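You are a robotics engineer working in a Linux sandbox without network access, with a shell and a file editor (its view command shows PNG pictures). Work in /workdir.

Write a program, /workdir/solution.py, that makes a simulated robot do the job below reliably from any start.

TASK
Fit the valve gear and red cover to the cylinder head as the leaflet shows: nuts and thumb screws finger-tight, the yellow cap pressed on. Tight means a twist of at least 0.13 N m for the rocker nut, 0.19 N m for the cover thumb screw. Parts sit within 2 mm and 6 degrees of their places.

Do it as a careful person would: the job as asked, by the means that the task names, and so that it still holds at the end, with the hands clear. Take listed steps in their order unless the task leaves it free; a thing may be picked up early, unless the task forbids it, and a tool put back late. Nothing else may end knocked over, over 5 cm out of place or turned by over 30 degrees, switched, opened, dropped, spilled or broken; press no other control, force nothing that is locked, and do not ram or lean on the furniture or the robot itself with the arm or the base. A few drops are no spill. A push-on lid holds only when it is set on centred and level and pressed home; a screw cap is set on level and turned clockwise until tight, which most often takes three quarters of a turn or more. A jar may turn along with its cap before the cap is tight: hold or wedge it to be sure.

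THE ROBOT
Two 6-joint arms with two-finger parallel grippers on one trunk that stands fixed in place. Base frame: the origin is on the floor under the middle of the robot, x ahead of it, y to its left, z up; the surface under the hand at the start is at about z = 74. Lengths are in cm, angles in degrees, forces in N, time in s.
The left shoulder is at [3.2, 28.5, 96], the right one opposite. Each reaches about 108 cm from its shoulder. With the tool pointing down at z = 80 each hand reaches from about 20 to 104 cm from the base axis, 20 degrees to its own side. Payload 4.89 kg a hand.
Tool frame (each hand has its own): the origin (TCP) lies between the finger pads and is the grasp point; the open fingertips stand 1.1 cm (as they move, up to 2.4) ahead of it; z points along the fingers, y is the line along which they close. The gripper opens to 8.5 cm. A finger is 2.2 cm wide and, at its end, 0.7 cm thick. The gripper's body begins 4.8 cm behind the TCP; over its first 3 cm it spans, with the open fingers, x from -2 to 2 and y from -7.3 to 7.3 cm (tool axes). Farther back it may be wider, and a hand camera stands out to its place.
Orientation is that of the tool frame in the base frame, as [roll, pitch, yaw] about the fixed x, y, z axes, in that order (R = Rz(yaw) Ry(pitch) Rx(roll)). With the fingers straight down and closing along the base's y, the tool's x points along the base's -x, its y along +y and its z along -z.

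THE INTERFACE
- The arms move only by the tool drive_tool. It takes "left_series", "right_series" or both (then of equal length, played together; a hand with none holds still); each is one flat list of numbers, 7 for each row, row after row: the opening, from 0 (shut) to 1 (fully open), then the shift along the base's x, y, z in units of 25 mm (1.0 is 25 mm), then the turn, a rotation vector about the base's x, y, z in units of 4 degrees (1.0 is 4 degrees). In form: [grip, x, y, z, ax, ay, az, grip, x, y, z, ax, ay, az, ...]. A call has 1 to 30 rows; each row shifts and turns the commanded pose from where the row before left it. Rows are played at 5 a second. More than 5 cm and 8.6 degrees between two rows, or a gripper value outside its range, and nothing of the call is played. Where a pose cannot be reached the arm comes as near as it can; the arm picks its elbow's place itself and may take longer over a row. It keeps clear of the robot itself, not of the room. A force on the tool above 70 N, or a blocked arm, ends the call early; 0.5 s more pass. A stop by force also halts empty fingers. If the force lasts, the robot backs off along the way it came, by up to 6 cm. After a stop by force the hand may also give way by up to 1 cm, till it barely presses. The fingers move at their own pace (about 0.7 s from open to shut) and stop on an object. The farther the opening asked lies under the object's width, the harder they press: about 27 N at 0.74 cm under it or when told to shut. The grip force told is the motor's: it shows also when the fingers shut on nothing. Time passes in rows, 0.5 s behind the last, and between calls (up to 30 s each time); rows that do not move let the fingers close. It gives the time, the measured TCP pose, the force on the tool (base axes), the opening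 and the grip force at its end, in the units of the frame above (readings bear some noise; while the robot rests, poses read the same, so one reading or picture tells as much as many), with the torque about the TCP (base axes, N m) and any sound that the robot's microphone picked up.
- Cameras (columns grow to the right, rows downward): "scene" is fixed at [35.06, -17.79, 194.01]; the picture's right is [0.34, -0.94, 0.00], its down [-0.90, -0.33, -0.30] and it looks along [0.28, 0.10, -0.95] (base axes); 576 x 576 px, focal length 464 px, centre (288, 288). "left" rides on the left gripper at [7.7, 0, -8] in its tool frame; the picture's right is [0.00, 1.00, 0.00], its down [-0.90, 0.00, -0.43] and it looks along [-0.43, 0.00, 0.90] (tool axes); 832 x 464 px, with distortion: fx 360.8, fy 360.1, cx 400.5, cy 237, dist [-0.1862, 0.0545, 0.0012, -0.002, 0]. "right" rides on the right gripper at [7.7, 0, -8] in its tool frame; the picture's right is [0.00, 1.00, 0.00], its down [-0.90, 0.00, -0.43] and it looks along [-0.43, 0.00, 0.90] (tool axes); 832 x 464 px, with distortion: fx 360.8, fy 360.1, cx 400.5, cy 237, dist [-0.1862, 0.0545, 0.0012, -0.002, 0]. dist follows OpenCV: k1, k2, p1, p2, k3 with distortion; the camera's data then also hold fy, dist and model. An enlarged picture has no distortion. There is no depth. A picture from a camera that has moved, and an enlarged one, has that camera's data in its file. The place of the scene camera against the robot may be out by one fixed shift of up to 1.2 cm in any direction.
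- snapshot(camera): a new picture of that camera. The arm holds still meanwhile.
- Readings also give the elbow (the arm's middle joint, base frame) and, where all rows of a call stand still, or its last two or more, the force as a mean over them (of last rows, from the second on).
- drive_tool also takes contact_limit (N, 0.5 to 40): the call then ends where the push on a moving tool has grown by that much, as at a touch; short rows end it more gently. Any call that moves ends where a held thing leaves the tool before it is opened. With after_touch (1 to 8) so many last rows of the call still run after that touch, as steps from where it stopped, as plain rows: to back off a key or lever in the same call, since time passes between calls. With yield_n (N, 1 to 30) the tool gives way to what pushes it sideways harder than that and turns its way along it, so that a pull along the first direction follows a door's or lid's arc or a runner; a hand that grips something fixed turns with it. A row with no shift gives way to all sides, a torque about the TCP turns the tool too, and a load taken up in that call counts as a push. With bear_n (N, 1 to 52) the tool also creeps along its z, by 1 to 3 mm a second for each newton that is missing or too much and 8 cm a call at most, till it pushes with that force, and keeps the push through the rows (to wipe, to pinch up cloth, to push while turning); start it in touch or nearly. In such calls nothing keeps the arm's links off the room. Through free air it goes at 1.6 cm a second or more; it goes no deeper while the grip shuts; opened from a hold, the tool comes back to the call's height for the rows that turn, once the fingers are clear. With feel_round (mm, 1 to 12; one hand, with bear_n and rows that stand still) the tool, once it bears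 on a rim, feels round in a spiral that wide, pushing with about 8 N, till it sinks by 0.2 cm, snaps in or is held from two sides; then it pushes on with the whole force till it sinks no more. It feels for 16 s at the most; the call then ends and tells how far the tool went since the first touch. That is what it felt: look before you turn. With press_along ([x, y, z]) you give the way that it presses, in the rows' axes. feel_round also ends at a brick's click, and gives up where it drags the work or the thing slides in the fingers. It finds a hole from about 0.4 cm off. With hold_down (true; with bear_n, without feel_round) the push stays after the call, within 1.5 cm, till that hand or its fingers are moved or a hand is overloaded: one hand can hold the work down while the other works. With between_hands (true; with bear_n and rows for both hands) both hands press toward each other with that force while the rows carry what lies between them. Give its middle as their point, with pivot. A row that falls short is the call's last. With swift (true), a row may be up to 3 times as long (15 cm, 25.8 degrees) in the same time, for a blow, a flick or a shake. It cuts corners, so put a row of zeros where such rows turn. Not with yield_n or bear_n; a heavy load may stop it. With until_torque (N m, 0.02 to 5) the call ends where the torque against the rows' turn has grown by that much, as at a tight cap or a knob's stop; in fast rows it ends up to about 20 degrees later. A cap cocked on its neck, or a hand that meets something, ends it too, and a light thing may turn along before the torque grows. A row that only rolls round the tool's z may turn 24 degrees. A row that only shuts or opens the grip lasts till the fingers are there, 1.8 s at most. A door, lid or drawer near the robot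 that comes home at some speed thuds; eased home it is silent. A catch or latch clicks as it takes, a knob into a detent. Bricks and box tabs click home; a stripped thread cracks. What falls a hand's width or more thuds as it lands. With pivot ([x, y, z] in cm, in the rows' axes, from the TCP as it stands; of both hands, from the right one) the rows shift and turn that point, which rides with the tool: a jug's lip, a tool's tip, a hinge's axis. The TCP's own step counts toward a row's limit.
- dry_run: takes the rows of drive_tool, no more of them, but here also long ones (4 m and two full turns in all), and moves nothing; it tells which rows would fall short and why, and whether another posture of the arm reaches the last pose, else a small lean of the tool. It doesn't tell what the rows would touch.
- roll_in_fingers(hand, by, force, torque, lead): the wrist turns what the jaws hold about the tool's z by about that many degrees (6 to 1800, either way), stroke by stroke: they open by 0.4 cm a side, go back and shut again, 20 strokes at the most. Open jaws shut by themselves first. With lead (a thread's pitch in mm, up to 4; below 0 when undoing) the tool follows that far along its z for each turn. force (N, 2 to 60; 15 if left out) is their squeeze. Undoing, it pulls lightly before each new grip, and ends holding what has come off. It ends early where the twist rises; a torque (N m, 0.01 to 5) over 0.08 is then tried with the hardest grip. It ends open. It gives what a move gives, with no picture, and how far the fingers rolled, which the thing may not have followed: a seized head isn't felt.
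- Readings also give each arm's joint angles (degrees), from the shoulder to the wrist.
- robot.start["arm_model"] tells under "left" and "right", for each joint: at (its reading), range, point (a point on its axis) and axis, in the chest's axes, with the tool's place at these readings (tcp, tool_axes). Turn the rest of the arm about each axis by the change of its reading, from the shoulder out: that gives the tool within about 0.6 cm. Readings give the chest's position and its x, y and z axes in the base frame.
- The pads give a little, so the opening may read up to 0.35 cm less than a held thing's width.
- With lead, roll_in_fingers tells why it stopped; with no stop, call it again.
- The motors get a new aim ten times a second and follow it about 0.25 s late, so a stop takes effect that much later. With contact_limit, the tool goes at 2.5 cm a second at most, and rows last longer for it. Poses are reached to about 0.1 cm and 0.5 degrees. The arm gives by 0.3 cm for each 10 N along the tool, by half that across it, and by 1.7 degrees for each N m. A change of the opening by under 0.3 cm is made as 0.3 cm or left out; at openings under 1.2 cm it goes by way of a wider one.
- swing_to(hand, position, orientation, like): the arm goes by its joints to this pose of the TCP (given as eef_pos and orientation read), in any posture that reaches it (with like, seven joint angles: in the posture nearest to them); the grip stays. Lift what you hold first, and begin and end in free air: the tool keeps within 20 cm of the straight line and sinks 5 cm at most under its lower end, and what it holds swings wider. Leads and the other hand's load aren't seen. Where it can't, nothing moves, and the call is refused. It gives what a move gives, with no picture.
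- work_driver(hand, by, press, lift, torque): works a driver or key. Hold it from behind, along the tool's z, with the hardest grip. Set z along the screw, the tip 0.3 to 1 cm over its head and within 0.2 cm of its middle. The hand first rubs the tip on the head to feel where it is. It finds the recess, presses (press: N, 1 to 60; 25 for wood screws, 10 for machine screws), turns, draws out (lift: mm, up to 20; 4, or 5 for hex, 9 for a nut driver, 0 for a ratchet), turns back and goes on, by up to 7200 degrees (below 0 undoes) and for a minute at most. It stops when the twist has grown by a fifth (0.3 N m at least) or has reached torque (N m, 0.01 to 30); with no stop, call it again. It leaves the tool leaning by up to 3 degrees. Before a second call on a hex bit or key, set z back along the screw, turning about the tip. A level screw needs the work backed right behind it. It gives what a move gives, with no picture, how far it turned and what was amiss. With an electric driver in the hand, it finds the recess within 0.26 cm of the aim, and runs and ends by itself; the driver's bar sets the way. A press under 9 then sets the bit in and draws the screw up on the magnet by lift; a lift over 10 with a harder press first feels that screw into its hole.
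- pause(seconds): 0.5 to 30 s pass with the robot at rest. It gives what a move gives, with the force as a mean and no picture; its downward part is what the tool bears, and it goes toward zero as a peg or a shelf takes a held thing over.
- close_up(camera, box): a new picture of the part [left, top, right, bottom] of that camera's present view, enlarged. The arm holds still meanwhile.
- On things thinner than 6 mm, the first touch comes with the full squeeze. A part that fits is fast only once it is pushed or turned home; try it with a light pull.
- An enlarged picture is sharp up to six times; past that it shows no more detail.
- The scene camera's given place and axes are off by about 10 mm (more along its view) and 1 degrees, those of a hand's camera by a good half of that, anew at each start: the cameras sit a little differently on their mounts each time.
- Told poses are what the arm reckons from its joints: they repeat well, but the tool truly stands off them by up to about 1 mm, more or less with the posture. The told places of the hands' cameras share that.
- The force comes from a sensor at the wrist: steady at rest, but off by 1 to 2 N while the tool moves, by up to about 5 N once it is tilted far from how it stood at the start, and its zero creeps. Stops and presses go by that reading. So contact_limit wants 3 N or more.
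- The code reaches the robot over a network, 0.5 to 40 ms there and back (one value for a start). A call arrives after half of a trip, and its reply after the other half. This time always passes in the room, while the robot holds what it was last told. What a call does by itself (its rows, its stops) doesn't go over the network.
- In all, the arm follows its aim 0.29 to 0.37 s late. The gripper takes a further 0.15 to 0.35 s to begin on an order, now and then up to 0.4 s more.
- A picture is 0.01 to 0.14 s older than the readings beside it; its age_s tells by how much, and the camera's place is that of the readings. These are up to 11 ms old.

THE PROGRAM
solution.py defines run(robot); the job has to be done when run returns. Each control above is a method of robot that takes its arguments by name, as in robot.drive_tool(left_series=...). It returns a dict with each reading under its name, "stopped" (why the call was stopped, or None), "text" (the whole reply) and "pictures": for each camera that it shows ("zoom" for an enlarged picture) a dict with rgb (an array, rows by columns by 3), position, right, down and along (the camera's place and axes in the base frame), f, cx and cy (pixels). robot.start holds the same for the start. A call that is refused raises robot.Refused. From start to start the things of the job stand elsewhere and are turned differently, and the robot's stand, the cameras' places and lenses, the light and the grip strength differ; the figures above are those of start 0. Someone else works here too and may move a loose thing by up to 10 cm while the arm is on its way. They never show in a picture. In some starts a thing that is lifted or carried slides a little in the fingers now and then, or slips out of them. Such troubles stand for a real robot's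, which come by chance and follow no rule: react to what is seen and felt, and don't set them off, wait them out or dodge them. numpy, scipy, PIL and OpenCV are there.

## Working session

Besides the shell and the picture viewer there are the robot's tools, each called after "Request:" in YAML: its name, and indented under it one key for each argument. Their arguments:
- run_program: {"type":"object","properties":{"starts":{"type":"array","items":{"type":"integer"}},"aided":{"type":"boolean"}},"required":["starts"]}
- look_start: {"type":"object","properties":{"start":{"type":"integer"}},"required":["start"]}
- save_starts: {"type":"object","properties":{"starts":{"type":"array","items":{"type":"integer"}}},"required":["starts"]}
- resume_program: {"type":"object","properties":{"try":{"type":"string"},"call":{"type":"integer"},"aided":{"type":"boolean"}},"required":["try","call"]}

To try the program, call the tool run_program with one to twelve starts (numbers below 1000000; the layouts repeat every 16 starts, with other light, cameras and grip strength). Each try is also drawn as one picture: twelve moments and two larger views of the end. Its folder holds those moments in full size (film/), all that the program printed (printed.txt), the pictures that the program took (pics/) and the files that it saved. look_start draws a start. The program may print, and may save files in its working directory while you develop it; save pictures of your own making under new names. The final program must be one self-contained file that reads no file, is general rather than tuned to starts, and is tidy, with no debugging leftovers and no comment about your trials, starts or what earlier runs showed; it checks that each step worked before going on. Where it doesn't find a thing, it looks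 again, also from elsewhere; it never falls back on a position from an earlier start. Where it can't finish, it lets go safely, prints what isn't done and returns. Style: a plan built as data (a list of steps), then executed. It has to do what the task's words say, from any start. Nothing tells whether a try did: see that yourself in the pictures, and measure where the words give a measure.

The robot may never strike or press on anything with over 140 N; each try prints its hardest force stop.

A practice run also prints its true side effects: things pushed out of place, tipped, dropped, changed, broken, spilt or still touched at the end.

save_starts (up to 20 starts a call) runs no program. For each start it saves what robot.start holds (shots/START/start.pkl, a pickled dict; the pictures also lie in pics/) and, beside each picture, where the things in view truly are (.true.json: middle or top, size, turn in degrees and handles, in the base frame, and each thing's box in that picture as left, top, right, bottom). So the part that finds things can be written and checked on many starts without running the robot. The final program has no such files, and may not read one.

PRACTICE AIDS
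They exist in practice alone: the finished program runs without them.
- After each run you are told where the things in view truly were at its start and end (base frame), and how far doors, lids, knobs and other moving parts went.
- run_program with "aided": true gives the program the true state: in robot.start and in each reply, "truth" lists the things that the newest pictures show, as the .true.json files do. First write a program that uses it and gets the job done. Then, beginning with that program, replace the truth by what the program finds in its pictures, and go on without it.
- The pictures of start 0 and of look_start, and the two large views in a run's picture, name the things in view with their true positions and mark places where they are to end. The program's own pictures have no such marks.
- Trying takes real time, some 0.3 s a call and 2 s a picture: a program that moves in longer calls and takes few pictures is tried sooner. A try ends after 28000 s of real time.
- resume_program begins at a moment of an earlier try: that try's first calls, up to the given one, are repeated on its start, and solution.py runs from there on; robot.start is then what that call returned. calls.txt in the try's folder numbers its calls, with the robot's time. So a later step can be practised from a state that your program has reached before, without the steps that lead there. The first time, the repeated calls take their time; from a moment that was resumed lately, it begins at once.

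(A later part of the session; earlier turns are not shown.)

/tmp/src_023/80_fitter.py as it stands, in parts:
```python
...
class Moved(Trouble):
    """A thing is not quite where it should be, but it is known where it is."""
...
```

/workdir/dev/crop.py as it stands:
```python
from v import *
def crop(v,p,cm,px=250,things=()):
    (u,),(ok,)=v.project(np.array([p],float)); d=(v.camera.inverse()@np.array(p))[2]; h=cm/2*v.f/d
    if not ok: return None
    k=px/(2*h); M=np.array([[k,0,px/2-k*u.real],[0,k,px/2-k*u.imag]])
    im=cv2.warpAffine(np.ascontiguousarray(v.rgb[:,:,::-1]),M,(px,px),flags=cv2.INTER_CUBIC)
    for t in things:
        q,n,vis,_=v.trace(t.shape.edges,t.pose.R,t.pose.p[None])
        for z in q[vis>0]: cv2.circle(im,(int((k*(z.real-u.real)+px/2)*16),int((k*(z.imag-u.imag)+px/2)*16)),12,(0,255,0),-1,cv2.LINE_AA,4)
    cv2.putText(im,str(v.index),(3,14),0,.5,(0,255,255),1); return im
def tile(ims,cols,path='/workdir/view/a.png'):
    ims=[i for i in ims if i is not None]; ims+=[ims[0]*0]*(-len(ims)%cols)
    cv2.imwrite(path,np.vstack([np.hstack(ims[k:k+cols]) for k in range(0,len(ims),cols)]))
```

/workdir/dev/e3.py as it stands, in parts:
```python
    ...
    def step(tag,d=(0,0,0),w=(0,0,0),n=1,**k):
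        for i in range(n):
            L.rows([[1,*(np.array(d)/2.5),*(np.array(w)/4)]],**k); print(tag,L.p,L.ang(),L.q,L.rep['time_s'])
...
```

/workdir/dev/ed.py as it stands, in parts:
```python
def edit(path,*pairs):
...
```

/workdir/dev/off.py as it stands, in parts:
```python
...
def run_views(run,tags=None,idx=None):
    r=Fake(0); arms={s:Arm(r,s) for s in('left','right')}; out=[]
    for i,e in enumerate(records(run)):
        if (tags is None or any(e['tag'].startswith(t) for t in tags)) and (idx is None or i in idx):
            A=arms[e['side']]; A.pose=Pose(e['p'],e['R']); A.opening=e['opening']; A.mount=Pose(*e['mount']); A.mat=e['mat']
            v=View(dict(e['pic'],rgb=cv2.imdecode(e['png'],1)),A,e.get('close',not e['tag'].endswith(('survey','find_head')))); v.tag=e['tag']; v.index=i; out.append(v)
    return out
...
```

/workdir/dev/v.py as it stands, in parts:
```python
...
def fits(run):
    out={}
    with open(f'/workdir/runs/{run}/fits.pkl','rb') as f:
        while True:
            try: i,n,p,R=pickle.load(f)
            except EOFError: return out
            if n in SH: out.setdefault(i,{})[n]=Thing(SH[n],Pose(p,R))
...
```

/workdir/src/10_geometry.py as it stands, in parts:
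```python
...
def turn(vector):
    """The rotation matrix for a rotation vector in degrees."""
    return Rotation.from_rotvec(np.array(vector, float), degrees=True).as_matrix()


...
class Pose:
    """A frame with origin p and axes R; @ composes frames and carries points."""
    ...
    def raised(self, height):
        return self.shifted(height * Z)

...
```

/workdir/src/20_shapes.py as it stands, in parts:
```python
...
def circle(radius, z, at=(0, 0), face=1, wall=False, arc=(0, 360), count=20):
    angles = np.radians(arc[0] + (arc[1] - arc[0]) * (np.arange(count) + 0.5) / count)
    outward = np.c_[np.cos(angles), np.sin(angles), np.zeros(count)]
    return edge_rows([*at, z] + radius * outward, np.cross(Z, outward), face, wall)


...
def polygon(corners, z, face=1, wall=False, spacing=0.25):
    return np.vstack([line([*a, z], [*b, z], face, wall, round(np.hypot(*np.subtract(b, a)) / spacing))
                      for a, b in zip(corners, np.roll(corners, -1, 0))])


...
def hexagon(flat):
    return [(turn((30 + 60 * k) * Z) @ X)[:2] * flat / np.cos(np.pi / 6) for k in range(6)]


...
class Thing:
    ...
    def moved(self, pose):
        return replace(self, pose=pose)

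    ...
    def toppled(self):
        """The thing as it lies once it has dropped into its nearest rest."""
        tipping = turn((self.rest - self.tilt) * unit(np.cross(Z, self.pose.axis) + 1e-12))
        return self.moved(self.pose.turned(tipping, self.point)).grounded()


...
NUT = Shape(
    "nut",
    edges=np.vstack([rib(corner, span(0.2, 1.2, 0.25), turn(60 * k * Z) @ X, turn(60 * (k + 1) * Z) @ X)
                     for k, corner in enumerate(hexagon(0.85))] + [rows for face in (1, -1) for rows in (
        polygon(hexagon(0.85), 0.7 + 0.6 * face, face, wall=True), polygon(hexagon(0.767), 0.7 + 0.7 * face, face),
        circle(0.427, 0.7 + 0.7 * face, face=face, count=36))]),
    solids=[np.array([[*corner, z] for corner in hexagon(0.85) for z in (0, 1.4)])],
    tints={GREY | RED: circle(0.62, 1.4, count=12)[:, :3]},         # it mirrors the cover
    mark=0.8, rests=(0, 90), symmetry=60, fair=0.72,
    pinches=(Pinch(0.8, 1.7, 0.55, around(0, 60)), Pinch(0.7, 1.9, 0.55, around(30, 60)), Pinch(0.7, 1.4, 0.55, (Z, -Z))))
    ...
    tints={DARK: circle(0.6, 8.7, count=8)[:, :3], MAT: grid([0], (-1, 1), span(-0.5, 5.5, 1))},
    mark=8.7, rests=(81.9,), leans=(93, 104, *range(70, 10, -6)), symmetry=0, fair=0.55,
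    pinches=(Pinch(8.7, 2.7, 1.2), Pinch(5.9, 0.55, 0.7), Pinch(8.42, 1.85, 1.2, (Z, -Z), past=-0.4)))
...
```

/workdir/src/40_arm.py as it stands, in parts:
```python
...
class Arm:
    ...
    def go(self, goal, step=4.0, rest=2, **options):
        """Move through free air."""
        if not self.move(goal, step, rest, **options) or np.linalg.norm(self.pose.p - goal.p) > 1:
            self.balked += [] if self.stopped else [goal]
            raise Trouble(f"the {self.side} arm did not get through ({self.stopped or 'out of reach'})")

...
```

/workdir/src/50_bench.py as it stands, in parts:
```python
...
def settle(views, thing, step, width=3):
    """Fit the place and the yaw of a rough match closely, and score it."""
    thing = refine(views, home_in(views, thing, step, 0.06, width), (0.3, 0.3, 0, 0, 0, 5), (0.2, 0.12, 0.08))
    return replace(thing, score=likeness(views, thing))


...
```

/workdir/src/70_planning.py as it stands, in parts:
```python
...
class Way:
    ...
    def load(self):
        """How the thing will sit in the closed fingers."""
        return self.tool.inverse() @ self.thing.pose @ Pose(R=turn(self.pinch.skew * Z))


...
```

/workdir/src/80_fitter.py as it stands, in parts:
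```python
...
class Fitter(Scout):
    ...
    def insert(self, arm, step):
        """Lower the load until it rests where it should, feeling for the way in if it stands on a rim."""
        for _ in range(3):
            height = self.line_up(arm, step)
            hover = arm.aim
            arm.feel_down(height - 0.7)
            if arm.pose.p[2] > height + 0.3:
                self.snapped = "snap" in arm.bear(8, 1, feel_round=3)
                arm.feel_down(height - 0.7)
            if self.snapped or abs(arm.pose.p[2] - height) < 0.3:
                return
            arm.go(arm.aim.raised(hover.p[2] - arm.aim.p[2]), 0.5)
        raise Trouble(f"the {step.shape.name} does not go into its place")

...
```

```bash
cd /workdir/dev; cat ed.py st.py ex.py pk.py dbg.py slip.py drop.py; cat ../rs.sh ../tr.sh; ls ../runs | tail -30
```

```text
def edit(path,*pairs):
    path='/workdir/'+path; s=open(path).read()
    for a,b in pairs:
        if isinstance(a,tuple):
            i=s.index(a[0]); j=s.index(a[1],i) if a[1] else len(s); s=s[:i]+b+s[j:]
        else:
            assert s.count(a)==1,(path,a,s.count(a)); s=s.replace(a,b)
    open(path,'w').write(s)
# load a saved state offline
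from v import *
import io
class _Dummy:
    def __setstate__(s,st): s.__dict__.update(st if isinstance(st,dict) else {})
def state(run,k,robot=None):
    class U(pickle.Unpickler):
        def persistent_load(s,i):
            if i=='robot': return robot
            if isinstance(i,int): return PLAN[i]
            if isinstance(i,tuple): return globals()[i[1]] if len(i)==3 else SH[i[0]].pinches[i[1]]
            return SH[i]
    return U(open(f'/workdir/runs/{run}/state_{k:02d}.pkl','rb')).load()[0]
from cases import *
def exams(run):
    out=[]
    with open(f'/workdir/runs/{run}/exams.pkl','rb') as f:
        while True:
            try: idx,place,name,F,T=pickle.load(f)
            except EOFError: return out
            out.append(types.SimpleNamespace(idx=idx,place=place,shape=SH[name],finds=sorted([Thing(SH[name],Pose(p,R),s) for p,R,s in F],key=lambda t:-t.score),things=[Thing(SH.get(a) or Shape(a,None,so,{}),Pose(p,R)) for a,p,R,so in T]))
def exam(run,last,shape): return next(e for e in exams(run) if e.idx[-1]==last-1 and e.shape is shape)
# pk.py RUN:idx[:Wcrop] ... sheet from several runs
from v import *
ims=[]
for a in sys.argv[1:]:
    if ':' not in a: continue
    run,i=a.split(':')[:2]; run=full(run if '_' in run else '026_start'+run); v=run_views(run,idx=[int(i)])[0]
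    im=show(v,[] if 'raw' in sys.argv else fits(run).get(v.index,{}).values(),mask='mask' in sys.argv,label=' ')
    h,w=im.shape[:2]
    if 'crop' in sys.argv: im=np.ascontiguousarray(im[:,(w-h)//2:(w+h)//2])
    cv2.putText(im,a+' '+v.tag,(5,22),0,.7,(0,255,255),2); ims.append(im)
sheet(ims,'/workdir/view/a.png',next((int(a[1:]) for a in sys.argv if a[0]=='c' and a[1:].isdigit()),3))


# ---- debug wrapper (development only)
import pickle as _pk, time as _time, io as _io, base64 as _b64, sys as _sys
np.set_printoptions(precision=2,suppress=True,linewidth=200)
TAG=['']; NV=[0]; NC=[0]; RESUME=None; UNTIL=99; TRUTH=[None]
_SH={s.name:s for s in (HEAD,*STOCK)}
def _trace(*a):
    with open('trace.txt','a') as f: print(*a,file=f)
def _log(e):
    with open('log.pkl','ab') as f: _pk.dump(e,f)
_vinit=View.__init__
def _view(self,picture,arm,close):
    _vinit(self,picture,arm,close)
    who=[f.f_code.co_name for f in (_sys._getframe(k) for k in (2,3,4))]
    who=[w for w in who if w not in('look','look_at','_w','_inspect')][0]
    _log(dict(tag=TAG[0]+who,close=close,side=arm.side,p=arm.pose.p,R=arm.pose.R,opening=arm.opening,mount=(arm.mount.p,arm.mount.R),mat=arm.mat,
        pic={k:v for k,v in picture.items() if k!='rgb'},png=cv2.imencode('.png',self.rgb,[cv2.IMWRITE_PNG_COMPRESSION,1])[1]))
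    self.index=NV[0]; NV[0]+=1; _trace('  view',self.index,who)
View.__init__=_view
_refine=refine
def refine(views,thing,*a,**k):
    out=_refine(views,thing,*a,**k); name=thing.shape.name; P=out.pose
    if len(views)==1 or _sys._getframe(2).f_code.co_name=='sight':
        with open('fits.pkl','ab') as f: _pk.dump((views[-1].index,name,P.p,P.R),f)
        if TAG[0]:
            _trace('    fit',name,P.p,'yaw %.1f axis'%P.yaw,P.axis,'moved',P.p-thing.pose.p,'edges %.2f'%judge(views,out,.1)[0])
    return out
_sl=sight_load
def sight_load(arm):
    a=arm.load; _sl(arm); b=arm.load; d=np.abs(a.corners-b.corners).max()
    _trace('    load',b.point,'shift',b.point-a.point,'turn',turn_vector(b.pose.R@a.pose.R.T).round(1))
    if d>.25: print('  slide',a.shape.name,NV[0]-1,b.point-a.point,turn_vector(b.pose.R@a.pose.R.T).round(1))
class _Proxy:
    def __init__(s,robot): s._r=robot; s.start=robot.start; s.Refused=robot.Refused
    def __getattr__(s,name):
        def call(**k):
            NC[0]+=1
            r=getattr(s._r,name)(**k)
            if r.get('truth'): TRUTH[0]=r['truth']
            if name not in('close_up','snapshot'):
                side=k.get('hand') or ('left' if 'left_series' in k else 'right')
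                rows=np.reshape(k.get(side+'_series',np.zeros(7)),(-1,7))
                _trace(NC[0],name[:5],side[0],len(rows),np.round(rows[:,1:4].sum(0)*2.5,2),{a:b for a,b in k.items() if 'series' not in a and a!='hand'} or '',
                    '->',r[side+'_eef_pos'],r[side+'_orientation'],'F',r[side+'_wrist_force'],'M',r[side+'_moment'],'w',r[side+'_grip_width'],(r['stopped'] or '')[:60],
                    *[l for l in r['text'].split('\n') if ':' in l and not l.startswith(('left','right','chest','time','stopped'))],'t',r['time_s'])
            return r
        return call
class _P(_pk.Pickler):
    def persistent_id(s,o):
        if isinstance(o,_Proxy): return 'robot'
        if isinstance(o,Shape) and _SH.get(o.name) is o: return o.name
        if isinstance(o,Step): return next(k for k,p in enumerate(PLAN) if p is o)
        if isinstance(o,Pinch): return next((sh.name,k) for sh in _SH.values() for k,p in enumerate(sh.pinches) if p is o)
        if isinstance(o,type) and globals().get(o.__name__) is o and o.__module__==Pose.__module__: return ('class',o.__name__,0)
def _load(data,robot):
    class U(_pk.Unpickler):
        def persistent_load(s,i):
            if i=='robot': return robot
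            if isinstance(i,int): return PLAN[i]
            if isinstance(i,tuple): return globals()[i[1]] if len(i)==3 else _SH[i[0]].pinches[i[1]]
            return _SH[i]
    return U(_io.BytesIO(data)).load()
def _save(fitter,k):
    with open(f'state_{k:02d}.pkl','wb') as f: _P(f,protocol=4).dump((fitter,k,NC[0]))
class _Done(BaseException): pass
_fit=Fitter.carry_out
def _w(self,step):
    k=next(i for i,s in enumerate(PLAN) if s is step); _save(self,k)
    if k>=UNTIL: raise _Done
    TAG[0]=f'{k}:'; _trace('==== step',k,step.shape.name,'call',NC[0]); print(f'[{k}]',end='')
    return _fit(self,step)
_sv=Scout.survey
def _survey(self):
    _sv(self); b=self.bench; print('(survey c%d v%d lacks %s)'%(NC[0],NV[0],' '.join(s.name for s in STOCK for _ in range(b.lacking(s)))),end=' ')
    _trace('   stock',*['\n      %s %s %s %.2f'%(t.shape.name,t.point,t.pose.axis if t.tilt>1 else '',t.score) for t in b.things if t.shape.pinches and not t.seat])
    if TRUTH[0]: _trace('   truth',*['\n      %s'%({k:v for k,v in t.items() if k in ('name','centre','size','turn')},) for t in TRUTH[0]])
Scout.survey=_survey
_rc=Bench.recognise
def _recognise(self,views,place,shape):
    F=_rc(self,views,place,shape)
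    _trace('<exam v%d %s'%(NV[0],place.mean(0).round()),*['%s %s tilt %.0f %.2f'%(t.shape.name,t.point.round(1),t.tilt,t.score) for t in sorted(F,key=lambda t:-t.score)[:2]])
    for t in sorted(F,key=lambda t:-t.score)[:1]:
        if t.score>.56: print('<v%d %s %s t%.0f %.2f>'%(NV[0],t.shape.name,t.point.round(),t.tilt,t.score),end=' ')
    with open('exams.pkl','ab') as f: _pk.dump(([v.index for v in views],place,shape.name,[(t.pose.p,t.pose.R,t.score) for t in F],[(t.shape.name,t.pose.p,t.pose.R,t.shape.solids) for t in self.things]),f)
    return F
Bench.recognise=_recognise
Fitter.carry_out=_w
_run=run
def run(robot):
    global Fitter
    robot=_Proxy(robot)
    try:
        if RESUME:
            fitter,k,NC[0]=_load(_b64.b64decode(RESUME),robot)
            _resume(fitter,k)
        else: _run(robot)
    except _Done: print('stopped for debugging at call',NC[0])
def _resume(fitter,k):
    for step in PLAN[k:]: fitter.carry_out(step)
    _save(fitter,len(PLAN))
    fitter.withdraw()
_ins=Fitter.inspect
def _inspect(self,arm,thing,step,felt=False):
    try: return _ins(self,arm,thing,step,felt)
    finally: _trace('   inspected',step.shape.name,'rolled',self.rolled,'felt',felt)
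Fitter.inspect=_inspect

# ---- induced slips (development only)
SL=dict(plan=None,left=None,arm=None); NSLIP=3
_w0=Fitter.carry_out
def _ws(self,step):
    k=next(i for i,s in enumerate(PLAN) if s is step)
    if SL['plan'] is None:
        rng=np.random.default_rng(int(self.bench.head.pose.p[0]*1000))
        SL['plan']={int(i):rng.uniform(3,38) for i in rng.choice([i for i,s in enumerate(PLAN) if s.do is Fitter.fit],NSLIP,replace=False)}
    SL['left']=SL['plan'].get(k); SL['f']=self
    return _w0(self,step)
Fitter.carry_out=_ws
def _dt(s,**k):
    call=_Proxy.__getattr__(s,'drive_tool')
    side='left' if 'left_series' in k else 'right'
    arm=SL.get('f') and SL['f'].arms[side=='right']
    if arm and arm.load and SL['left'] is not None and len(k)==1:
        rows=np.reshape(k[side+'_series'],(-1,7)); d=np.cumsum(np.linalg.norm(rows[:,1:4],axis=1)*2.5)
        if d[-1]>SL['left']:
            j=int(np.searchsorted(d,SL['left'])); rows=np.vstack([rows,np.zeros((3,7))])[:min(30,j+4)]; rows[max(0,j-1):,0]=min(1,(arm.opening+2)/8.5); SL['left']=None
            r=dict(call(**{side+'_series':[float(v) for v in rows.ravel()]})); r['stopped']='left the tool'
            print('{SLIP %s at %s}'%(arm.load.shape.name,np.round(r[side+'_eef_pos'])),end=' ')
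            return r
        SL['left']-=d[-1]
    return call(**k)
_Proxy.drive_tool=_dt
_take=Fitter.take
def _tk(self,way):
    if not way.thing.usual and way.thing.tilt>1 or way.pinch is not way.thing.shape.pinches[0]:
        print('{take %s tilt %.0f pinch %.1f lean %.0f v%d}'%(way.thing.shape.name,way.thing.tilt,way.pinch.width,lean(way.tool),NV[0]),end=' ')
    _take(self,way)
Fitter.take=_tk

# ---- drop test
ROUNDS=[(ROCKER,COLLAR,NUT,CAP),(ROCKER,PUSHROD,NUT,COLLAR)]
def _drop(self,shape,rng,tilt=None):
    step=next(s for s in PLAN if s.shape is shape)
    for thing in rng.permutation(self.bench.loose(shape)):
        if way:=self.way_to_fit(step,thing,thing.pose): break
    else: return print('no way',shape.name)
    self.take(replace(way,thing=thing)); arm=way.arm
    clear=self.clearance(arm)
    for _ in range(200):
        spot=rng.choice(free_poses(self.bench,arm.held,shape.rests[0])).p
        goal=Pose(spot+rng.uniform(5,9)*Z,pointing_down(rng.uniform(-180,180),rng.choice([-1,1])*rng.uniform(50,80)))
        if clear(goal) and arm.slack(goal.raised(10))>2 and abs(arm.roll(goal))<120 and arm.sign*spot[1]>-5: break
    else: goal=arm.aim
    self.travel(arm,goal); arm.load=None; arm.set_opening(8.5); arm.go(arm.aim.raised(8))
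    self.bench.things.append(Thing(Shape('clutter',None,[box((-4,4),(-4,4),(0,2))],{}),Pose((*goal.p[:2],TABLE))))
    print('dropped',shape.name,goal.p.round())
_take=Fitter.take
def _tk(self,way):
    print('{take %s tilt %.0f pinch %.1f lean %.0f v%d}'%(way.thing.shape.name,way.thing.tilt,way.pinch.width,lean(way.tool),NV[0]),end=' '); _take(self,way)
Fitter.take=_tk
def _run(robot):
    f=Fitter(robot); f.get_ready(); rng=np.random.default_rng(int(f.bench.head.pose.p[0]*1000)); TAG[0]='t:'
    for k,shapes in enumerate(ROUNDS):
        _save(f,2*k); print('ROUND',k,'call',NC[0])
        for shape in shapes:
            try: _drop(f,shape,rng)
            except Trouble as e: print('drop failed',e); f.free_hands()
        _save(f,2*k+1); print('call',NC[0]); f.survey()
        for shape in shapes:
            step=replace(next(s for s in PLAN if s.shape is shape),do=Fitter.lay_ready)
            if f.bench.lacking(shape): print('LOST',shape.name); continue
            try: _fit(f,step)
            except Trouble as e: print('FAILED',e)
            print('=>',shape.name,[(round(t.tilt),bool(f.way_to_fit(step,t,t.pose))) for t in f.bench.loose(shape) if t.tilt>1 or not f.way_to_fit(step,t,t.pose)])
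    f.survey(); f.withdraw()
#!/bin/bash
# rs.sh RUN STEP [UNTIL] [extra files]: build solution.py to resume at that step
cd /workdir; f=runs/$1/state_$(printf %02d $2).pkl
python - <<E > /tmp/resume.py
import base64
print('RESUME=%r'%base64.b64encode(open('$f','rb').read()).decode()); print('UNTIL=${3:-99}')
E
grep -h "==== step $2 " runs/$1/trace.txt || tail -1 runs/$1/printed.txt
./mk.sh dev/dbg.py /tmp/resume.py "${@:4}"
#!/bin/bash
# tr.sh RUN STEP : compact trace of a step
sed -n "/==== step $2 /,/==== step $(($2+1)) /p" /workdir/runs/$1/trace.txt | grep -v "{'name'\|   truth\|view [0-9]* \(survey\|look_round\)" | sed -e 's/ M \[[^]]*\]//' -e "s/{'contact_limit': \([0-9]*\)}/cl\1/" -e 's/stopped in row \([0-9]*\).*force on the tool.*/TOUCH\1/' -e 's/ t [0-9.]*$//' -e 's/drive //' -e 's/  */ /g' -e 's/, /,/g' | cut -c1-170
022_start42
023_start49
023_start50
023_start51
023_start52
023_start53
023_start54
023_start55
023_start56
023_start59
023_start60
023_start61
023_start62
024_start51
024_start56
024_start61
025_start55
025_start62
026_start64
026_start65
026_start67
026_start69
026_start70
026_start72
026_start73
026_start74
026_start75
026_start77
026_start78
026_start79
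```

```bash
cd /workdir/dev; cp -r ../src ../src_bak_026; cat v.py cases.py | head -120; export OMP_NUM_THREADS=1 OPENBLAS_NUM_THREADS=1; python pk.py 75:183 75:184 75:185 75:163 75:164 75:165 crop raw c3
```

```text
# v.py RUN idx... : sheet of views with the last fits drawn
from off import *
SH={s.name:s for s in (HEAD,LEAFLET,BLOCK,PUSHROD,ROCKER,COLLAR,NUT,COVER,SCREW,CAP)}
def fits(run):
    out={}
    with open(f'/workdir/runs/{run}/fits.pkl','rb') as f:
        while True:
            try: i,n,p,R=pickle.load(f)
            except EOFError: return out
            if n in SH: out.setdefault(i,{})[n]=Thing(SH[n],Pose(p,R))
def full(run): return run if os.path.isdir(f'/workdir/runs/{run}') else os.path.basename(glob.glob(f'/workdir/runs/{run}*')[0])
if __name__=='__main__':
    run=full(sys.argv[1]); idx=[]
    for a in sys.argv[2:]:
        if a[0].isdigit(): idx+=list(range(int(a.split('-')[0]),int(a.split('-')[-1])+1))
    F=fits(run); ims=[]
    for v in run_views(run,idx=idx):
        im=show(v,[] if 'raw' in sys.argv else F.get(v.index,{}).values(),mask='mask' in sys.argv)
        if 'crop' in sys.argv:
            h,w=im.shape[:2]; im=np.ascontiguousarray(im[:,(w-h)//2:(w+h)//2]); cv2.putText(im,f'{v.index} {v.tag}',(5,h-10),0,.8,(0,255,255),2)
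        ims.append(im)
    cols=next((int(a[1:]) for a in sys.argv if a[0]=='c' and a[1:].isdigit()),3)
    sheet(ims,'/workdir/view/a.png',cols)
from st import *
from crop import *
CASES={'49':(15,(136,164),(42,-26.7)),'53':(13,(127,143),(66.2,-2.9)),'53b':(15,(155,167),(66.2,-2.9)),'59':(6,(81,97),(56,9.9)),'59b':(7,(108,120),(56,9.9)),'51':(0,(28,40),(38,19)),'56':(0,(27,39),(59.5,-1)),'61':(0,(26,42),(0,0))}
def case(c):
    k,(a,b),at=CASES[c]; run='023_start'+c[:2]; f=state(run,k); B=f.bench; B.lost_at=None
    V=[v for v in run_views(run,idx=range(a,b)) if v.tag.endswith('survey')][:16]
    B.take_stock(V); return B,V,at
def ortho(V,h=.6,cell=.2):
    XS,YS=span(28,108,cell),span(-70,70,cell); P=grid(XS,YS,[TABLE+h]); best=np.full(len(P),1e9); im=np.zeros((len(P),3),np.uint8)
    for v in V:
        u,s=v.project(P); d=np.linalg.norm(P[:,:2]-v.camera.p[:2],axis=1); k=s&(d<best); best[k]=d[k]; im[k]=lookup(v.rgb,u[k])[:,::-1]
    sh=tint_share(V,MAT,P); m=np.where(np.isnan(sh)[:,None],[90,0,0],np.nan_to_num(sh)[:,None]*[255,255,255]).astype(np.uint8)
    return [a.reshape(len(XS),len(YS),3)[::-1,::-1].copy() for a in (im,m)]
```

View /workdir/view/a.png

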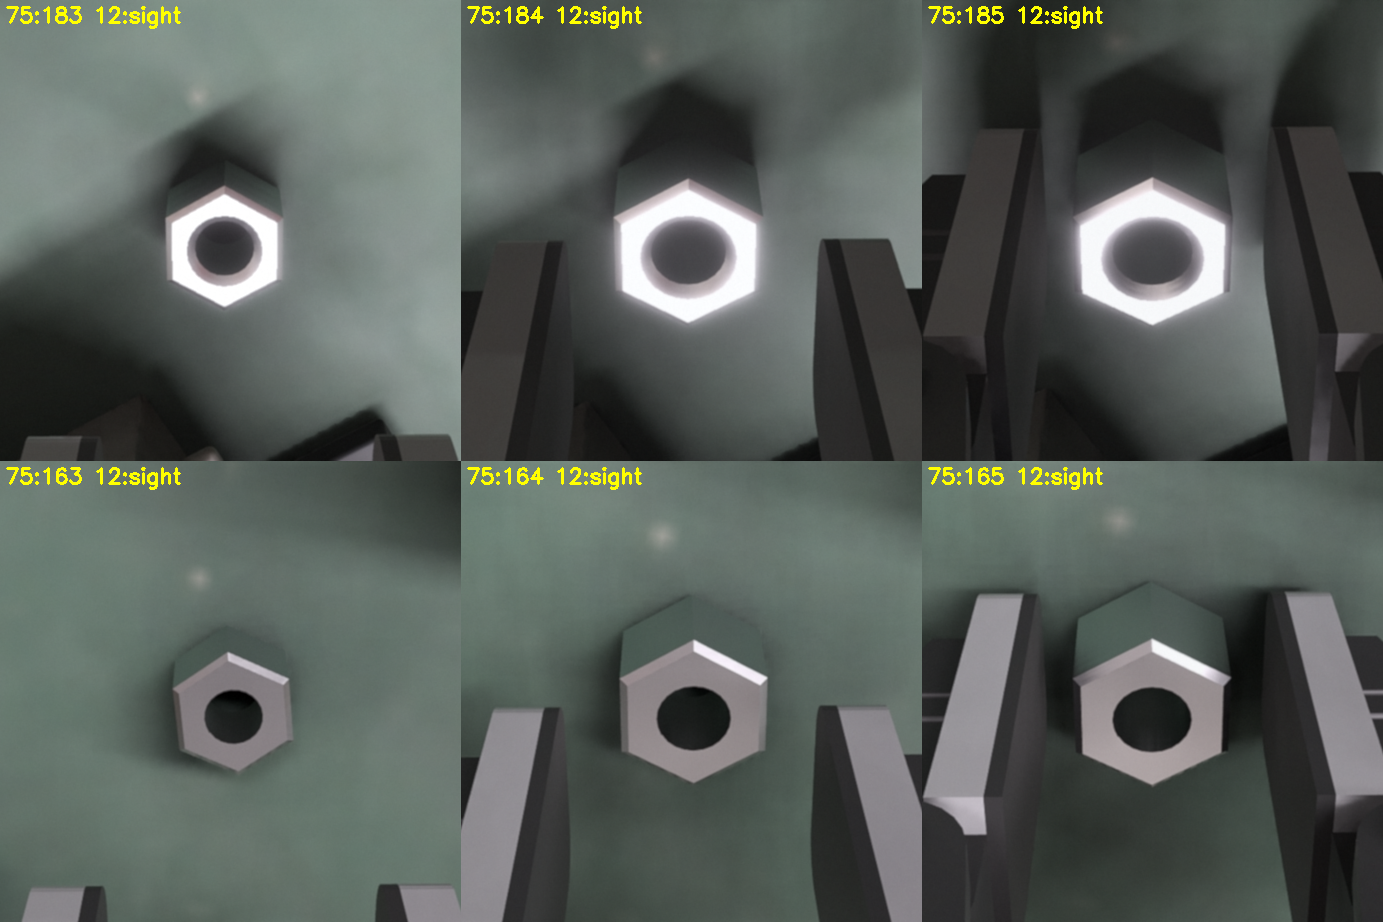

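```bash
cd /workdir/dev; cat off.py | head -70; export OMP_NUM_THREADS=1 OPENBLAS_NUM_THREADS=1
python - <<'E'
from ed import edit
edit('src/20_shapes.py',
("""        polygon(hexagon(0.85), 0.7 + 0.6 * face, face, wall=True), polygon(hexagon(0.767), 0.7 + 0.7 * face, face),
        circle(0.427, 0.7 + 0.7 * face, face=face, count=36))]),""",
"""        polygon(hexagon(0.85), 0.7 + 0.6 * face, face, wall=True), polygon(hexagon(0.767), 0.7 + 0.7 * face, face))]
        + [circle(0.427, 1.4, count=36), circle(0.55, 0, face=-1, count=24), circle(0.427, 0.12, face=-1, count=12)]),"""),
("mark=0.8, rests=(0, 90), symmetry=60","mark=0.8, rests=(0, 90, 180), symmetry=60"),
("rests=(81.9,), leans","rests=(81.9, 180), leans"))
E
cat > q.py <<'E'
from v import *
run='026_start75'; F=fits(run)
for i in (183,184,185,163,164,165):
    v=run_views(run,idx=[i])[0]; t=F[i]['nut']
    t=t.toppled()
    fl=t.moved(t.pose@Pose(1.4*Z,turn(180*X)))
    out=[]
    for c in (t,fl):
        s=settle([v],c,.06); out.append(round(s.score,2))
    print(i,t.tilt,out)
E
python q.py
```

```text
import os,sys,glob,pickle,json,time,types
sys.path.insert(0,'/workdir/dev')
exec(''.join(open(f).read() for f in sorted(glob.glob('/workdir/src/[0-9]*.py'))))
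from sheet import sheet
np.set_printoptions(precision=2,suppress=True,linewidth=200)
class Fake:
    def __init__(s,n): s.start=pickle.load(open(f'/workdir/shots/{n}/start.pkl','rb'))
def start_views(n):
    r=Fake(n); out=[]
    for side in('left','right'):
        A=Arm(r,side); p=dict(r.start['pictures'][side])
        K=np.array([[p['f'],0,p['cx']],[0,p['fy'],p['cy']],[0,0,1]]); K2=np.array([[400,0,416],[0,400,280],[0,0,1.]])
        p['rgb']=cv2.undistort(p['rgb'],K,np.array(p['dist']),None,K2); p.update(f=400,cx=416,cy=280); out.append(View(p,A,False)); A.mat=out[-1].mat_chroma()
    return out
def records(run):
    with open(f'/workdir/runs/{run}/log.pkl','rb') as f:
        while True:
            try: yield pickle.load(f)
            except EOFError: return
def run_views(run,tags=None,idx=None):
    r=Fake(0); arms={s:Arm(r,s) for s in('left','right')}; out=[]
    for i,e in enumerate(records(run)):
        if (tags is None or any(e['tag'].startswith(t) for t in tags)) and (idx is None or i in idx):
            A=arms[e['side']]; A.pose=Pose(e['p'],e['R']); A.opening=e['opening']; A.mount=Pose(*e['mount']); A.mat=e['mat']
            v=View(dict(e['pic'],rgb=cv2.imdecode(e['png'],1)),A,e.get('close',not e['tag'].endswith(('survey','find_head')))); v.tag=e['tag']; v.index=i; out.append(v)
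    return out
def truth(n):
    seen={}
    for k in (n%16,n%16+16):
      for c in('scene','left','right'):
        for t in json.load(open(f'/workdir/shots/{k}/pics/000_{c}.true.json'))['things']: seen[(t['name'],tuple(t['centre']))]=t
    return list(seen.values())
def show(view,things=(),k=1,mask=False,label=None):
    im=cv2.resize(view.rgb[:,:,::-1],None,fx=k,fy=k,interpolation=cv2.INTER_CUBIC)
    if mask: im[cv2.resize(np.minimum(view.depths,999),im.shape[1::-1])<900,0]=200
    for t in things:
        u,n,v,_=view.trace(t.shape.edges,t.pose.R,t.pose.p[None])
        for q in u[v>0]: cv2.circle(im,(int(((q.real+.5)*k-.5)*16),int(((q.imag+.5)*k-.5)*16)),14,(0,255,0),-1,cv2.LINE_AA,4)
    cv2.putText(im,label or f"{getattr(view,'index','')} {getattr(view,'tag','')}",(5,22),0,.8,(0,255,255),2)
    return im
183 0.0 [np.float64(1.23), np.float64(1.23)]
184 0.0 [np.float64(1.17), np.float64(1.17)]
185 0.0 [np.float64(1.12), np.float64(1.13)]
163 0.0 [np.float64(1.15), np.float64(1.04)]
164 0.0 [np.float64(1.15), np.float64(1.1)]
165 0.0 [np.float64(1.18), np.float64(1.13)]
```

```bash
cd /workdir/dev; export OMP_NUM_THREADS=1 OPENBLAS_NUM_THREADS=1
python - <<'E'
from ed import edit
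edit('src/80_fitter.py',
("""            if self.snapped or abs(arm.pose.p[2] - height) < 0.3:
                return
            arm.go(arm.aim.raised(hover.p[2] - arm.aim.p[2]), 0.5)
""","""            excess = arm.pose.p[2] - height
            if self.snapped or abs(excess) < 0.3:
                return
            arm.go(arm.aim.raised(hover.p[2] - arm.aim.p[2]), 0.5)
            if step.shape is NUT and excess < -0.5:         # its thread takes only from below
                arm.load.pose @= Pose(1.4 * Z, turn(180 * X))
                raise Moved("the nut is upside down")
"""))
E
../tr.sh 026_start75 12 | grep -n -A12 "fit nut" | sed -n '/load/,$p' | tail -60 | cut -c1-150 | head -50
```

```text
100: fit nut [ 71.58 -10.22 87.12] yaw -119.7 axis [-0. 0. 1.] moved [-0. -0. 0.] edges 0.31
101- load [-0.01 0. 1.86] shift [ 0. 0. -0.] turn [ 0. 0.1 -0. ]
102- view 189 sight_work
103- fit cylinder head [71.93 -3. 79.77] yaw 0.1 axis [0. 0. 1.] moved [-0.02 0.01 0. ] edges 0.73
104-687 r 12 [ 0. 0. -2.3] cl5 -> [71.59,-10.23,87.48] [-179.8,0.2,-149.7] F [0.1,-0.9,0.4] w 1.73 
105-688 r 7 [0. 0. 2.3] -> [71.57,-10.25,89.75] [-179.8,0.2,-149.7] F [0.5,-0.8,-0.3] w 1.73 
106- view 190 sight_load
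107: fit nut [ 71.59 -10.25 87.1 ] yaw -119.6 axis [-0. 0. 1.] moved [-0. -0. 0.] edges 0.31
108- load [-0.01 0. 1.85] shift [-0. 0. -0.] turn [ 0. 0.1 -0. ]
109- view 191 sight_work
110- fit cylinder head [71.93 -3.02 79.77] yaw 0.1 axis [0. 0. 1.] moved [ 0. -0.02 0. ] edges 0.75
111-691 r 12 [ 0. 0. -2.3] cl5 -> [71.59,-10.25,87.46] [-179.8,0.2,-149.7] F [0.4,-1.6,1.2] w 1.73 
112-692 r 7 [0. 0. 2.3] -> [71.58,-10.25,89.79] [-179.8,0.2,-149.7] F [0.3,-1.3,-0.4] w 1.73 
113-693 r 6 [0. 0. 6.] -> [71.55,-10.25,95.75] [-179.9,-0.2,-149.7] F [0.7,-1.0,-0.2] w 1.73 
114-694 r 14 [ -1.6 -17.7 0. ] -> [69.96,-27.93,95.78] [-180.0,0.2,150.0] F [0.3,-0.7,0.3] w 1.73 
115-695 r 19 [ 0. -0.1 -16.3] cl10 -> [69.98,-28.12,79.43] [-180.0,0.2,150.0] F [0.4,-1.4,0.6] w 1.73 
116- view 192 sight_load
117: fit nut [ 70.06 -28.16 76.77] yaw 179.9 axis [-0.1 0.06 0.99] moved [-0.02 0.01 -0.01] edges 0.49
118- load [0.01 0. 1.87] shift [0.02 0. 0.01] turn [-0. -6.4 -0. ]
119-697 r 20 [ 0. 0. -4.] cl5 -> [70.01,-28.1,76.61] [-180.0,0.2,150.0] F [0.0,-1.5,1.5] w 1.67 TOUCH18
120-698 r 1 [0. 0. 0.] -> [70.01,-28.1,76.61] [-180.0,0.2,150.0] F [-0.1,-1.3,0.7] w 2.65 
121-699 r 6 [0. 0. 5.] -> [69.99,-28.07,81.62] [-180.0,0.2,150.0] F [0.3,-0.5,0.1] w 2.65 
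122-700 r 1 [0. 0. 0.] -> [69.99,-28.07,81.61] [-180.0,0.2,150.0] F [0.6,-0.6,0.1] w 8.53 
123-701 r 7 [ 0. 0. 22.5] -> [69.99,-28.07,104.09] [-180.0,0.2,150.0] F [-0.1,-0.9,-0.4] w 8.53 
124-702 r 11 [-20.1 16.2 0. ] -> [49.9,-11.89,104.08] [-179.9,-15.0,180.0] F [-0.8,-1.7,-0.8] w 8.53 
125-704 r 10 [ 0. -25.9 0. ] -> [49.93,-37.82,104.12] [-179.9,-14.8,179.9] F [-0.2,-0.6,-0.8] w 8.53 
126-706 r 7 [22. 0. 0.] -> [71.9,-37.79,104.1] [179.9,-15.0,-179.7] F [-0.8,-1.3,-0.6] w 8.53 
127-708 r 8 [ 0. 26. 0.] -> [71.91,-11.82,104.03] [-180.0,-15.0,-179.7] F [-0.8,-1.4,-0.9] w 8.53 
128-710 r 3 [0. 0. 1.9] -> [71.87,-11.84,106.03] [179.9,-15.0,-179.7] F [-0.5,-0.9,-0.9] w 8.53 
129-711 r 7 [11.5 0. -0.1] -> [83.4,-11.84,105.92] [-179.9,-0.1,-179.7] F [0.1,-1.3,0.1] w 8.53 
--
164: fit nut [ 61.42 -21.85 74. ] yaw 2.2 axis [0. 0. 1.] moved [0.03 0.02 0. ] edges 0.78
165-746 r 13 [ 0. 0. -5.4] cl8 -> [61.41,-21.86,79.17] [179.9,-0.2,-147.7] F [0.1,-0.5,0.6] w 2.65 
166- view 208 sight
167: fit nut [ 61.42 -21.83 74. ] yaw 2.1 axis [0. 0. 1.] moved [0. 0.02 0. ] edges 0.72
168-748 r 9 [ 0. 0. -2.6] cl5 -> [61.45,-21.87,76.58] [179.9,-0.2,-147.7] F [0.2,-0.8,0.7] w 2.65 
169-749 r 1 [0. 0. 0.] -> [61.44,-21.88,76.57] [179.9,-0.2,-147.7] F [0.3,-1.1,0.8] w 2.65 
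170- view 209 sight
171: fit nut [ 61.4 -21.85 74. ] yaw 2.1 axis [0. 0. 1.] moved [-0.01 0.04 0. ] edges 0.72
172-751 r 1 [0. 0. 0.] -> [61.45,-21.88,76.57] [179.9,-0.2,-147.7] F [0.4,-0.9,0.9] w 1.73 
173-752 r 3 [0. 0. 4.] -> [61.43,-21.87,80.51] [179.9,-0.2,-147.7] F [0.1,-1.4,-0.1] w 1.73 
174-753 r 7 [3.8 4.37 8. ] -> [65.19,-17.46,88.51] [180.0,0.0,-148.3] F [0.1,-1.3,0.3] w 1.73 
175-754 r 3 [0. 0. 1.3] -> [65.22,-17.48,89.84] [180.0,0.0,-148.3] F [0.6,-0.8,-0.1] w 1.73 
176-755 r 6 [6.3 7.3 0. ] -> [71.46,-10.17,89.82] [-179.9,-0.2,-149.7] F [0.4,-1.3,0.0] w 1.73 
177- view 210 sight_load
178: fit nut [ 71.44 -10.17 87.26] yaw 0.3 axis [0. 0. 1.] moved [0. 0.01 0.01] edges 0.25
179- load [0.01 0.01 1.76] shift [-0.01 0.01 -0.01] turn [0. 0. 0.]
180- view 211 sight_work
181- fit cylinder head [71.92 -3.02 79.77] yaw 0.0 axis [0. 0. 1.] moved [-0.01 -0. 0. ] edges 0.73
182-758 r 3 [ 0.1 -0.1 0. ] -> [71.66,-10.32,89.83] [-179.9,-0.2,-149.7] F [0.0,-1.1,0.2] w 1.73 
```

```bash
cd /workdir; for n in 65 67 73 74 75 78 79; do echo "== $n"; grep -v "^$" runs/026_start$n/printed.txt | tail -22 | cut -c1-330 | head -14; done
```

```text
== 65
<v43 thumb screw [45. 19. 75.] t82 1.09> (survey c129 v43 lacks ) [0][1][2]{SLIP pushrod at [61. -1. 95.]} Trying again: the pushrod slipped out of the left hand.
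(survey c244 v76 lacks ) [3]Trying again: there is no way to take a pushrod.
(survey c375 v108 lacks ) Trying again: there is no way to take a pushrod.
(survey c422 v124 lacks ) Trying again: a pushrod lies a little elsewhere.
Trying again: a pushrod lies a little elsewhere.
Trying again: a pushrod lies a little elsewhere.
  slide pushrod 130 [-0.01  0.01 -0.01] [ -0.1 -10.6   0. ]
Trying again: the pushrod does not go into its place.
(survey c530 v152 lacks ) Trying again: a pushrod lies a little elsewhere.
  slide pushrod 159 [-0.01 -0.02 -0.01] [  0.5 -10.7  -0.4]
  slide pushrod 162 [ 0. -0.  0.] [ -0.1 -10.3   0. ]
Trying again: the pushrod does not go into its place.
  slide pushrod 165 [ 0.   -0.01  0.  ] [ 0.3 -2.5 -0.1]
<v186 pushrod [65.  9. 74.] t90 1.37> (survey c658 v186 lacks ) Trying again: there is no way to take a pushrod.
== 67
<v44 thumb screw [37. 21. 75.] t94 1.10> (survey c133 v44 lacks ) [0]{SLIP pushrod at [58.  2. 95.]} Trying again: the pushrod slipped out of the left hand.
<v67 rocker [40. 17. 75.] t0 0.92> <v67 thumb screw [37. 21. 75.] t94 0.98> (survey c208 v67 lacks ) [1]{SLIP pushrod at [54. -4. 95.]} Trying again: the pushrod slipped out of the left hand.
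<v94 rocker [40. 17. 75.] t0 0.92> <v94 thumb screw [37. 21. 75.] t94 0.99> (survey c312 v94 lacks ) [2][3]Trying again: a pushrod lies a little elsewhere.
Trying again: a pushrod is not where it was.
<v135 rocker [40. 17. 75.] t0 0.91> <v135 thumb screw [37. 21. 75.] t95 0.97> (survey c462 v135 lacks ) Trying again: a pushrod lies a little elsewhere.
Trying again: a pushrod lies a little elsewhere.
Trying again: a pushrod lies a little elsewhere.
Trying again: a pushrod lies a little elsewhere.
Trying again: a pushrod lies a little elsewhere.
Trying again: a pushrod lies a little elsewhere.
Trying again: a pushrod lies a little elsewhere.
Trying again: a pushrod lies a little elsewhere.
Trying again: a pushrod lies a little elsewhere.
Trying again: a pushrod lies a little elsewhere.
== 73
<v43 thumb screw [76.  1. 75.] t82 1.14> <v46 thumb screw [90. 34. 75.] t82 1.11> (survey c146 v46 lacks ) [0][1][2][3][4][5]Trying again: a rocker is not where it was.
<v102 thumb screw [76.  1. 75.] t82 1.15> (survey c351 v102 lacks ) [6][7][8]{SLIP collar at [58.  5. 87.]} Trying again: the collar slipped out of the left hand.
<v142 thumb screw [90. 34. 75.] t82 1.14> (survey c497 v142 lacks ) [9][10][11][12]{SLIP nut at [ 59. -12.  88.]} Trying again: the nut slipped out of the right hand.
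<v190 thumb screw [76.  1. 75.] t82 1.15> <v193 thumb screw [90. 34. 75.] t82 1.17> (survey c681 v193 lacks ) [13][14][15][16]{take thumb screw tilt 82 pinch 1.9 lean 11 v218}   slide thumb screw 221 [0.61 0.01 0.01] [-0.3 -7.7 -1. ]
[17][18]  slide cover 227 [ 0.4  -0.01 -0.  ] [ 0.1 -1.3 -0. ]
Trying again: the cover does not go into its place.
<v249 thumb screw [90. 34. 75.] t82 1.12> (survey c907 v249 lacks ) [19]  slide thumb screw 258 [ 0.23 -0.03  0.02] [ 0.2 -1.6 -0.2]
[20]{SLIP thumb screw at [75. 21. 95.]} Trying again: the thumb screw slipped out of the left hand.
(survey c1045 v284 lacks thumb screw) Trying again: no thumb screw is in sight.
(survey c1136 v314 lacks thumb screw) Trying again: no thumb screw is in sight.
(survey c1204 v337 lacks thumb screw) Trying again: no thumb screw is in sight.
(survey c1278 v363 lacks thumb screw) Trying again: no thumb screw is in sight.
(survey c1347 v386 lacks thumb screw) Trying again: no thumb screw is in sight.
<v402 thumb screw [81. 21. 78.] t67 0.60> (survey c1411 v409 lacks thumb screw) Trying again: no thumb screw is in sight.
== 74
(survey c112 v35 lacks ) [0][1]{SLIP pushrod at [83. 26. 88.]} Trying again: the pushrod slipped out of the left hand.
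(survey c201 v61 lacks ) [2][3][4]{SLIP rocker at [ 79. -16.  90.]} Trying again: the rocker slipped out of the right hand.
<v102 rocker [ 82. -18.  75.] t180 1.07> (survey c357 v102 lacks ) Trying again: the rocker slipped out of the right hand.
<v126 rocker [ 82. -18.  75.] t180 1.06> (survey c444 v126 lacks ) Trying again: a rocker is not where it was.
<v145 rocker [ 82. -18.  75.] t180 1.09> (survey c510 v145 lacks ) [5][6]{take rocker tilt 180 pinch 7.5 lean 16 v157} {take rocker tilt 180 pinch 7.5 lean 32 v161} {take rocker tilt 90 pinch 7.5 lean 40 v165} [7]{take rocker tilt 0 pinch 7.5 lean 32 v175} [8][9][10]{SLIP collar at [74.  8. 89.]} Trying again: the collar slipped
(survey c784 v216 lacks ) [11][12][13][14][15][16]{take thumb screw tilt 82 pinch 1.9 lean 11 v253} [17][18][19]Trying again: a thumb screw lies a little elsewhere.
Trying again: a thumb screw lies a little elsewhere.
Trying again: a thumb screw lies a little elsewhere.
  slide thumb screw 269 [-0.51 -0.01 -0.01] [-0.2  4.   3.6]
Trying again: the thumb screw cannot be fitted as it is held.
  slide thumb screw 273 [ 0.19 -0.   -0.01] [ 0.1  1.5 -0.9]
(survey c1068 v286 lacks ) Trying again: the thumb screw slipped out of the left hand.
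(survey c1131 v305 lacks ) Trying again: the thumb screw slipped out of the left hand.
(survey c1203 v327 lacks thumb screw) [20]Trying again: no thumb screw is in sight.
== 75
<v39 rocker [89.  3. 75.] t0 1.03> <v41 thumb screw [88. -3. 77.] t73 0.87> (survey c129 v41 lacks ) [0][1]{SLIP pushrod at [86. 27. 88.]} Trying again: the pushrod slipped out of the left hand.
<v69 thumb screw [88. -3. 75.] t82 1.04> (survey c222 v69 lacks ) [2][3]{SLIP pushrod at [78. 21. 91.]} Trying again: the pushrod slipped out of the left hand.
<v101 rocker [89.  3. 75.] t0 1.04> <v103 thumb screw [88. -4. 77.] t73 0.86> (survey c352 v103 lacks ) [4][5][6][7][8][9][10][11][12]{SLIP nut at [ 71. -10.  90.]} Trying again: the nut slipped out of the right hand.
(survey c655 v182 lacks ) Trying again: the nut does not go into its place.
<v207 thumb screw [88. -3. 75.] t82 1.03> (survey c741 v207 lacks ) [13]Trying again: the nut does not go into its place.
(survey c847 v239 lacks ) Trying again: the nut does not go into its place.
<v263 thumb screw [88. -3. 78.] t68 0.83> (survey c938 v267 lacks ) Trying again: the nut does not go into its place.
(survey c1024 v293 lacks ) Trying again: the nut does not go into its place.
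<v317 thumb screw [88. -3. 75.] t80 0.84> (survey c1120 v323 lacks ) Trying again: the nut does not go into its place.
(survey c1201 v349 lacks ) Trying again: the nut does not go into its place.
<v373 thumb screw [88. -3. 78.] t67 0.86> (survey c1281 v373 lacks ) Trying again: the nut does not go into its place.
Stopped: the nut took too many tries. Not fitted: nut, nut, nut, cover, thumb screw, thumb screw, cap.
== 78
(survey c124 v40 lacks ) [0][1][2][3][4][5][6]Trying again: the rocker slipped out of the left hand.
Trying again: the load slipped out of the left hand.
(survey c333 v99 lacks ) [7]Trying again: a rocker is not where it was.
(survey c402 v119 lacks ) [8]Trying again: the collar slipped out of the right hand.
<v147 thumb screw [51. 35. 75.] t82 1.11> (survey c498 v147 lacks ) [9][10][11][12]Trying again: the nut slipped out of the right hand.
(survey c640 v186 lacks ) [13][14][15]{SLIP nut at [ 61. -20.  87.]} Trying again: the nut slipped out of the right hand.
<v227 thumb screw [51. 35. 75.] t82 1.08> (survey c792 v227 lacks ) Trying again: there is no way to take a nut.
<v243 nut [ 70. -13.  75.] t0 1.21> (survey c835 v243 lacks ) Trying again: there is no way to take a nut.
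<v262 thumb screw [51. 35. 75.] t82 1.16> <v266 nut [ 70. -13.  75.] t0 1.21> (survey c904 v266 lacks ) Trying again: there is no way to take a nut.
<v282 nut [ 70. -13.  75.] t0 1.18> (survey c953 v282 lacks ) Trying again: there is no way to take a nut.
<v301 thumb screw [51. 35. 75.] t82 1.11> <v305 nut [ 70. -13.  75.] t0 1.21> (survey c1026 v305 lacks ) Trying again: there is no way to take a nut.
<v321 nut [ 70. -13.  75.] t0 1.19> (survey c1074 v321 lacks ) Trying again: there is no way to take a nut.
Stopped: the nut took too many tries. Not fitted: nut, cover, thumb screw, thumb screw, cap.
== 79
(survey c118 v39 lacks ) [0][1][2][3][4][5][6][7]Trying again: a rocker is not where it was.
(survey c349 v103 lacks ) {SLIP rocker at [52.  2. 89.]} Trying again: the rocker slipped out of the left hand.
(survey c401 v118 lacks ) [8]{SLIP collar at [ 61. -20.  90.]} Trying again: the collar slipped out of the right hand.
<v148 thumb screw [77. -6. 75.] t82 1.17> <v156 collar [ 48. -17.  75.] t90 0.63> <v172 collar [57. -4. 81.] t87 0.57> (survey c565 v172 lacks ) [9]{SLIP collar at [71. -3. 89.]} Trying again: the collar slipped out of the left hand.
<v196 collar [91. -1. 75.] t90 0.63> <v200 collar [ 54. -24.  75.] t90 0.75> <v210 collar [ 67. -15.  81.] t91 0.60> (survey c708 v214 lacks ) [10][11]Trying again: there is no way to take a collar.
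<v259 collar [ 54. -24.  75.] t90 0.79> <v279 collar [ 67. -15.  81.] t92 0.57> <v283 collar [57. -4. 81.] t86 0.58> (survey c945 v283 lacks ) Trying again: there is no way to take a collar.
<v297 collar [98. -0. 75.] t90 0.58> <v299 collar [91. -1. 75.] t90 0.79> <v319 collar [57. -4. 81.] t86 0.60> (survey c1045 v319 lacks collar) Trying again: no collar is in sight.
<v351 collar [ 48. -15.  75.] t90 0.60> <v359 collar [ 67. -15.  81.] t92 0.61> <v363 collar [57. -4. 81.] t90 0.57> (survey c1170 v363 lacks ) {take collar tilt 92 pinch 2.0 lean 48 v363} Trying again: a collar is not where it was.
<v380 collar [ 54. -24.  75.] t90 0.77> <v384 collar [90. -1. 75.] t90 0.59> <v390 collar [87. -2. 75.] t90 0.73> (survey c1272 v398 lacks ) Trying again: there is no way to take a collar.
(survey c1395 v442 lacks collar) Trying again: no collar is in sight.
<v458 collar [ 54. -24.  75.] t90 0.80> <v462 collar [89. -2. 75.] t90 0.72> <v472 collar [ 67. -15.  81.] t90 0.57> <v476 collar [57. -4. 81.] t87 0.59> (survey c1492 v476 lacks ) Trying again: there is no way to take a collar.
Stopped: the collar took too many tries. Not fitted: collar, nut, nut, nut, nut, cover, thumb screw, thumb screw, cap.
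```

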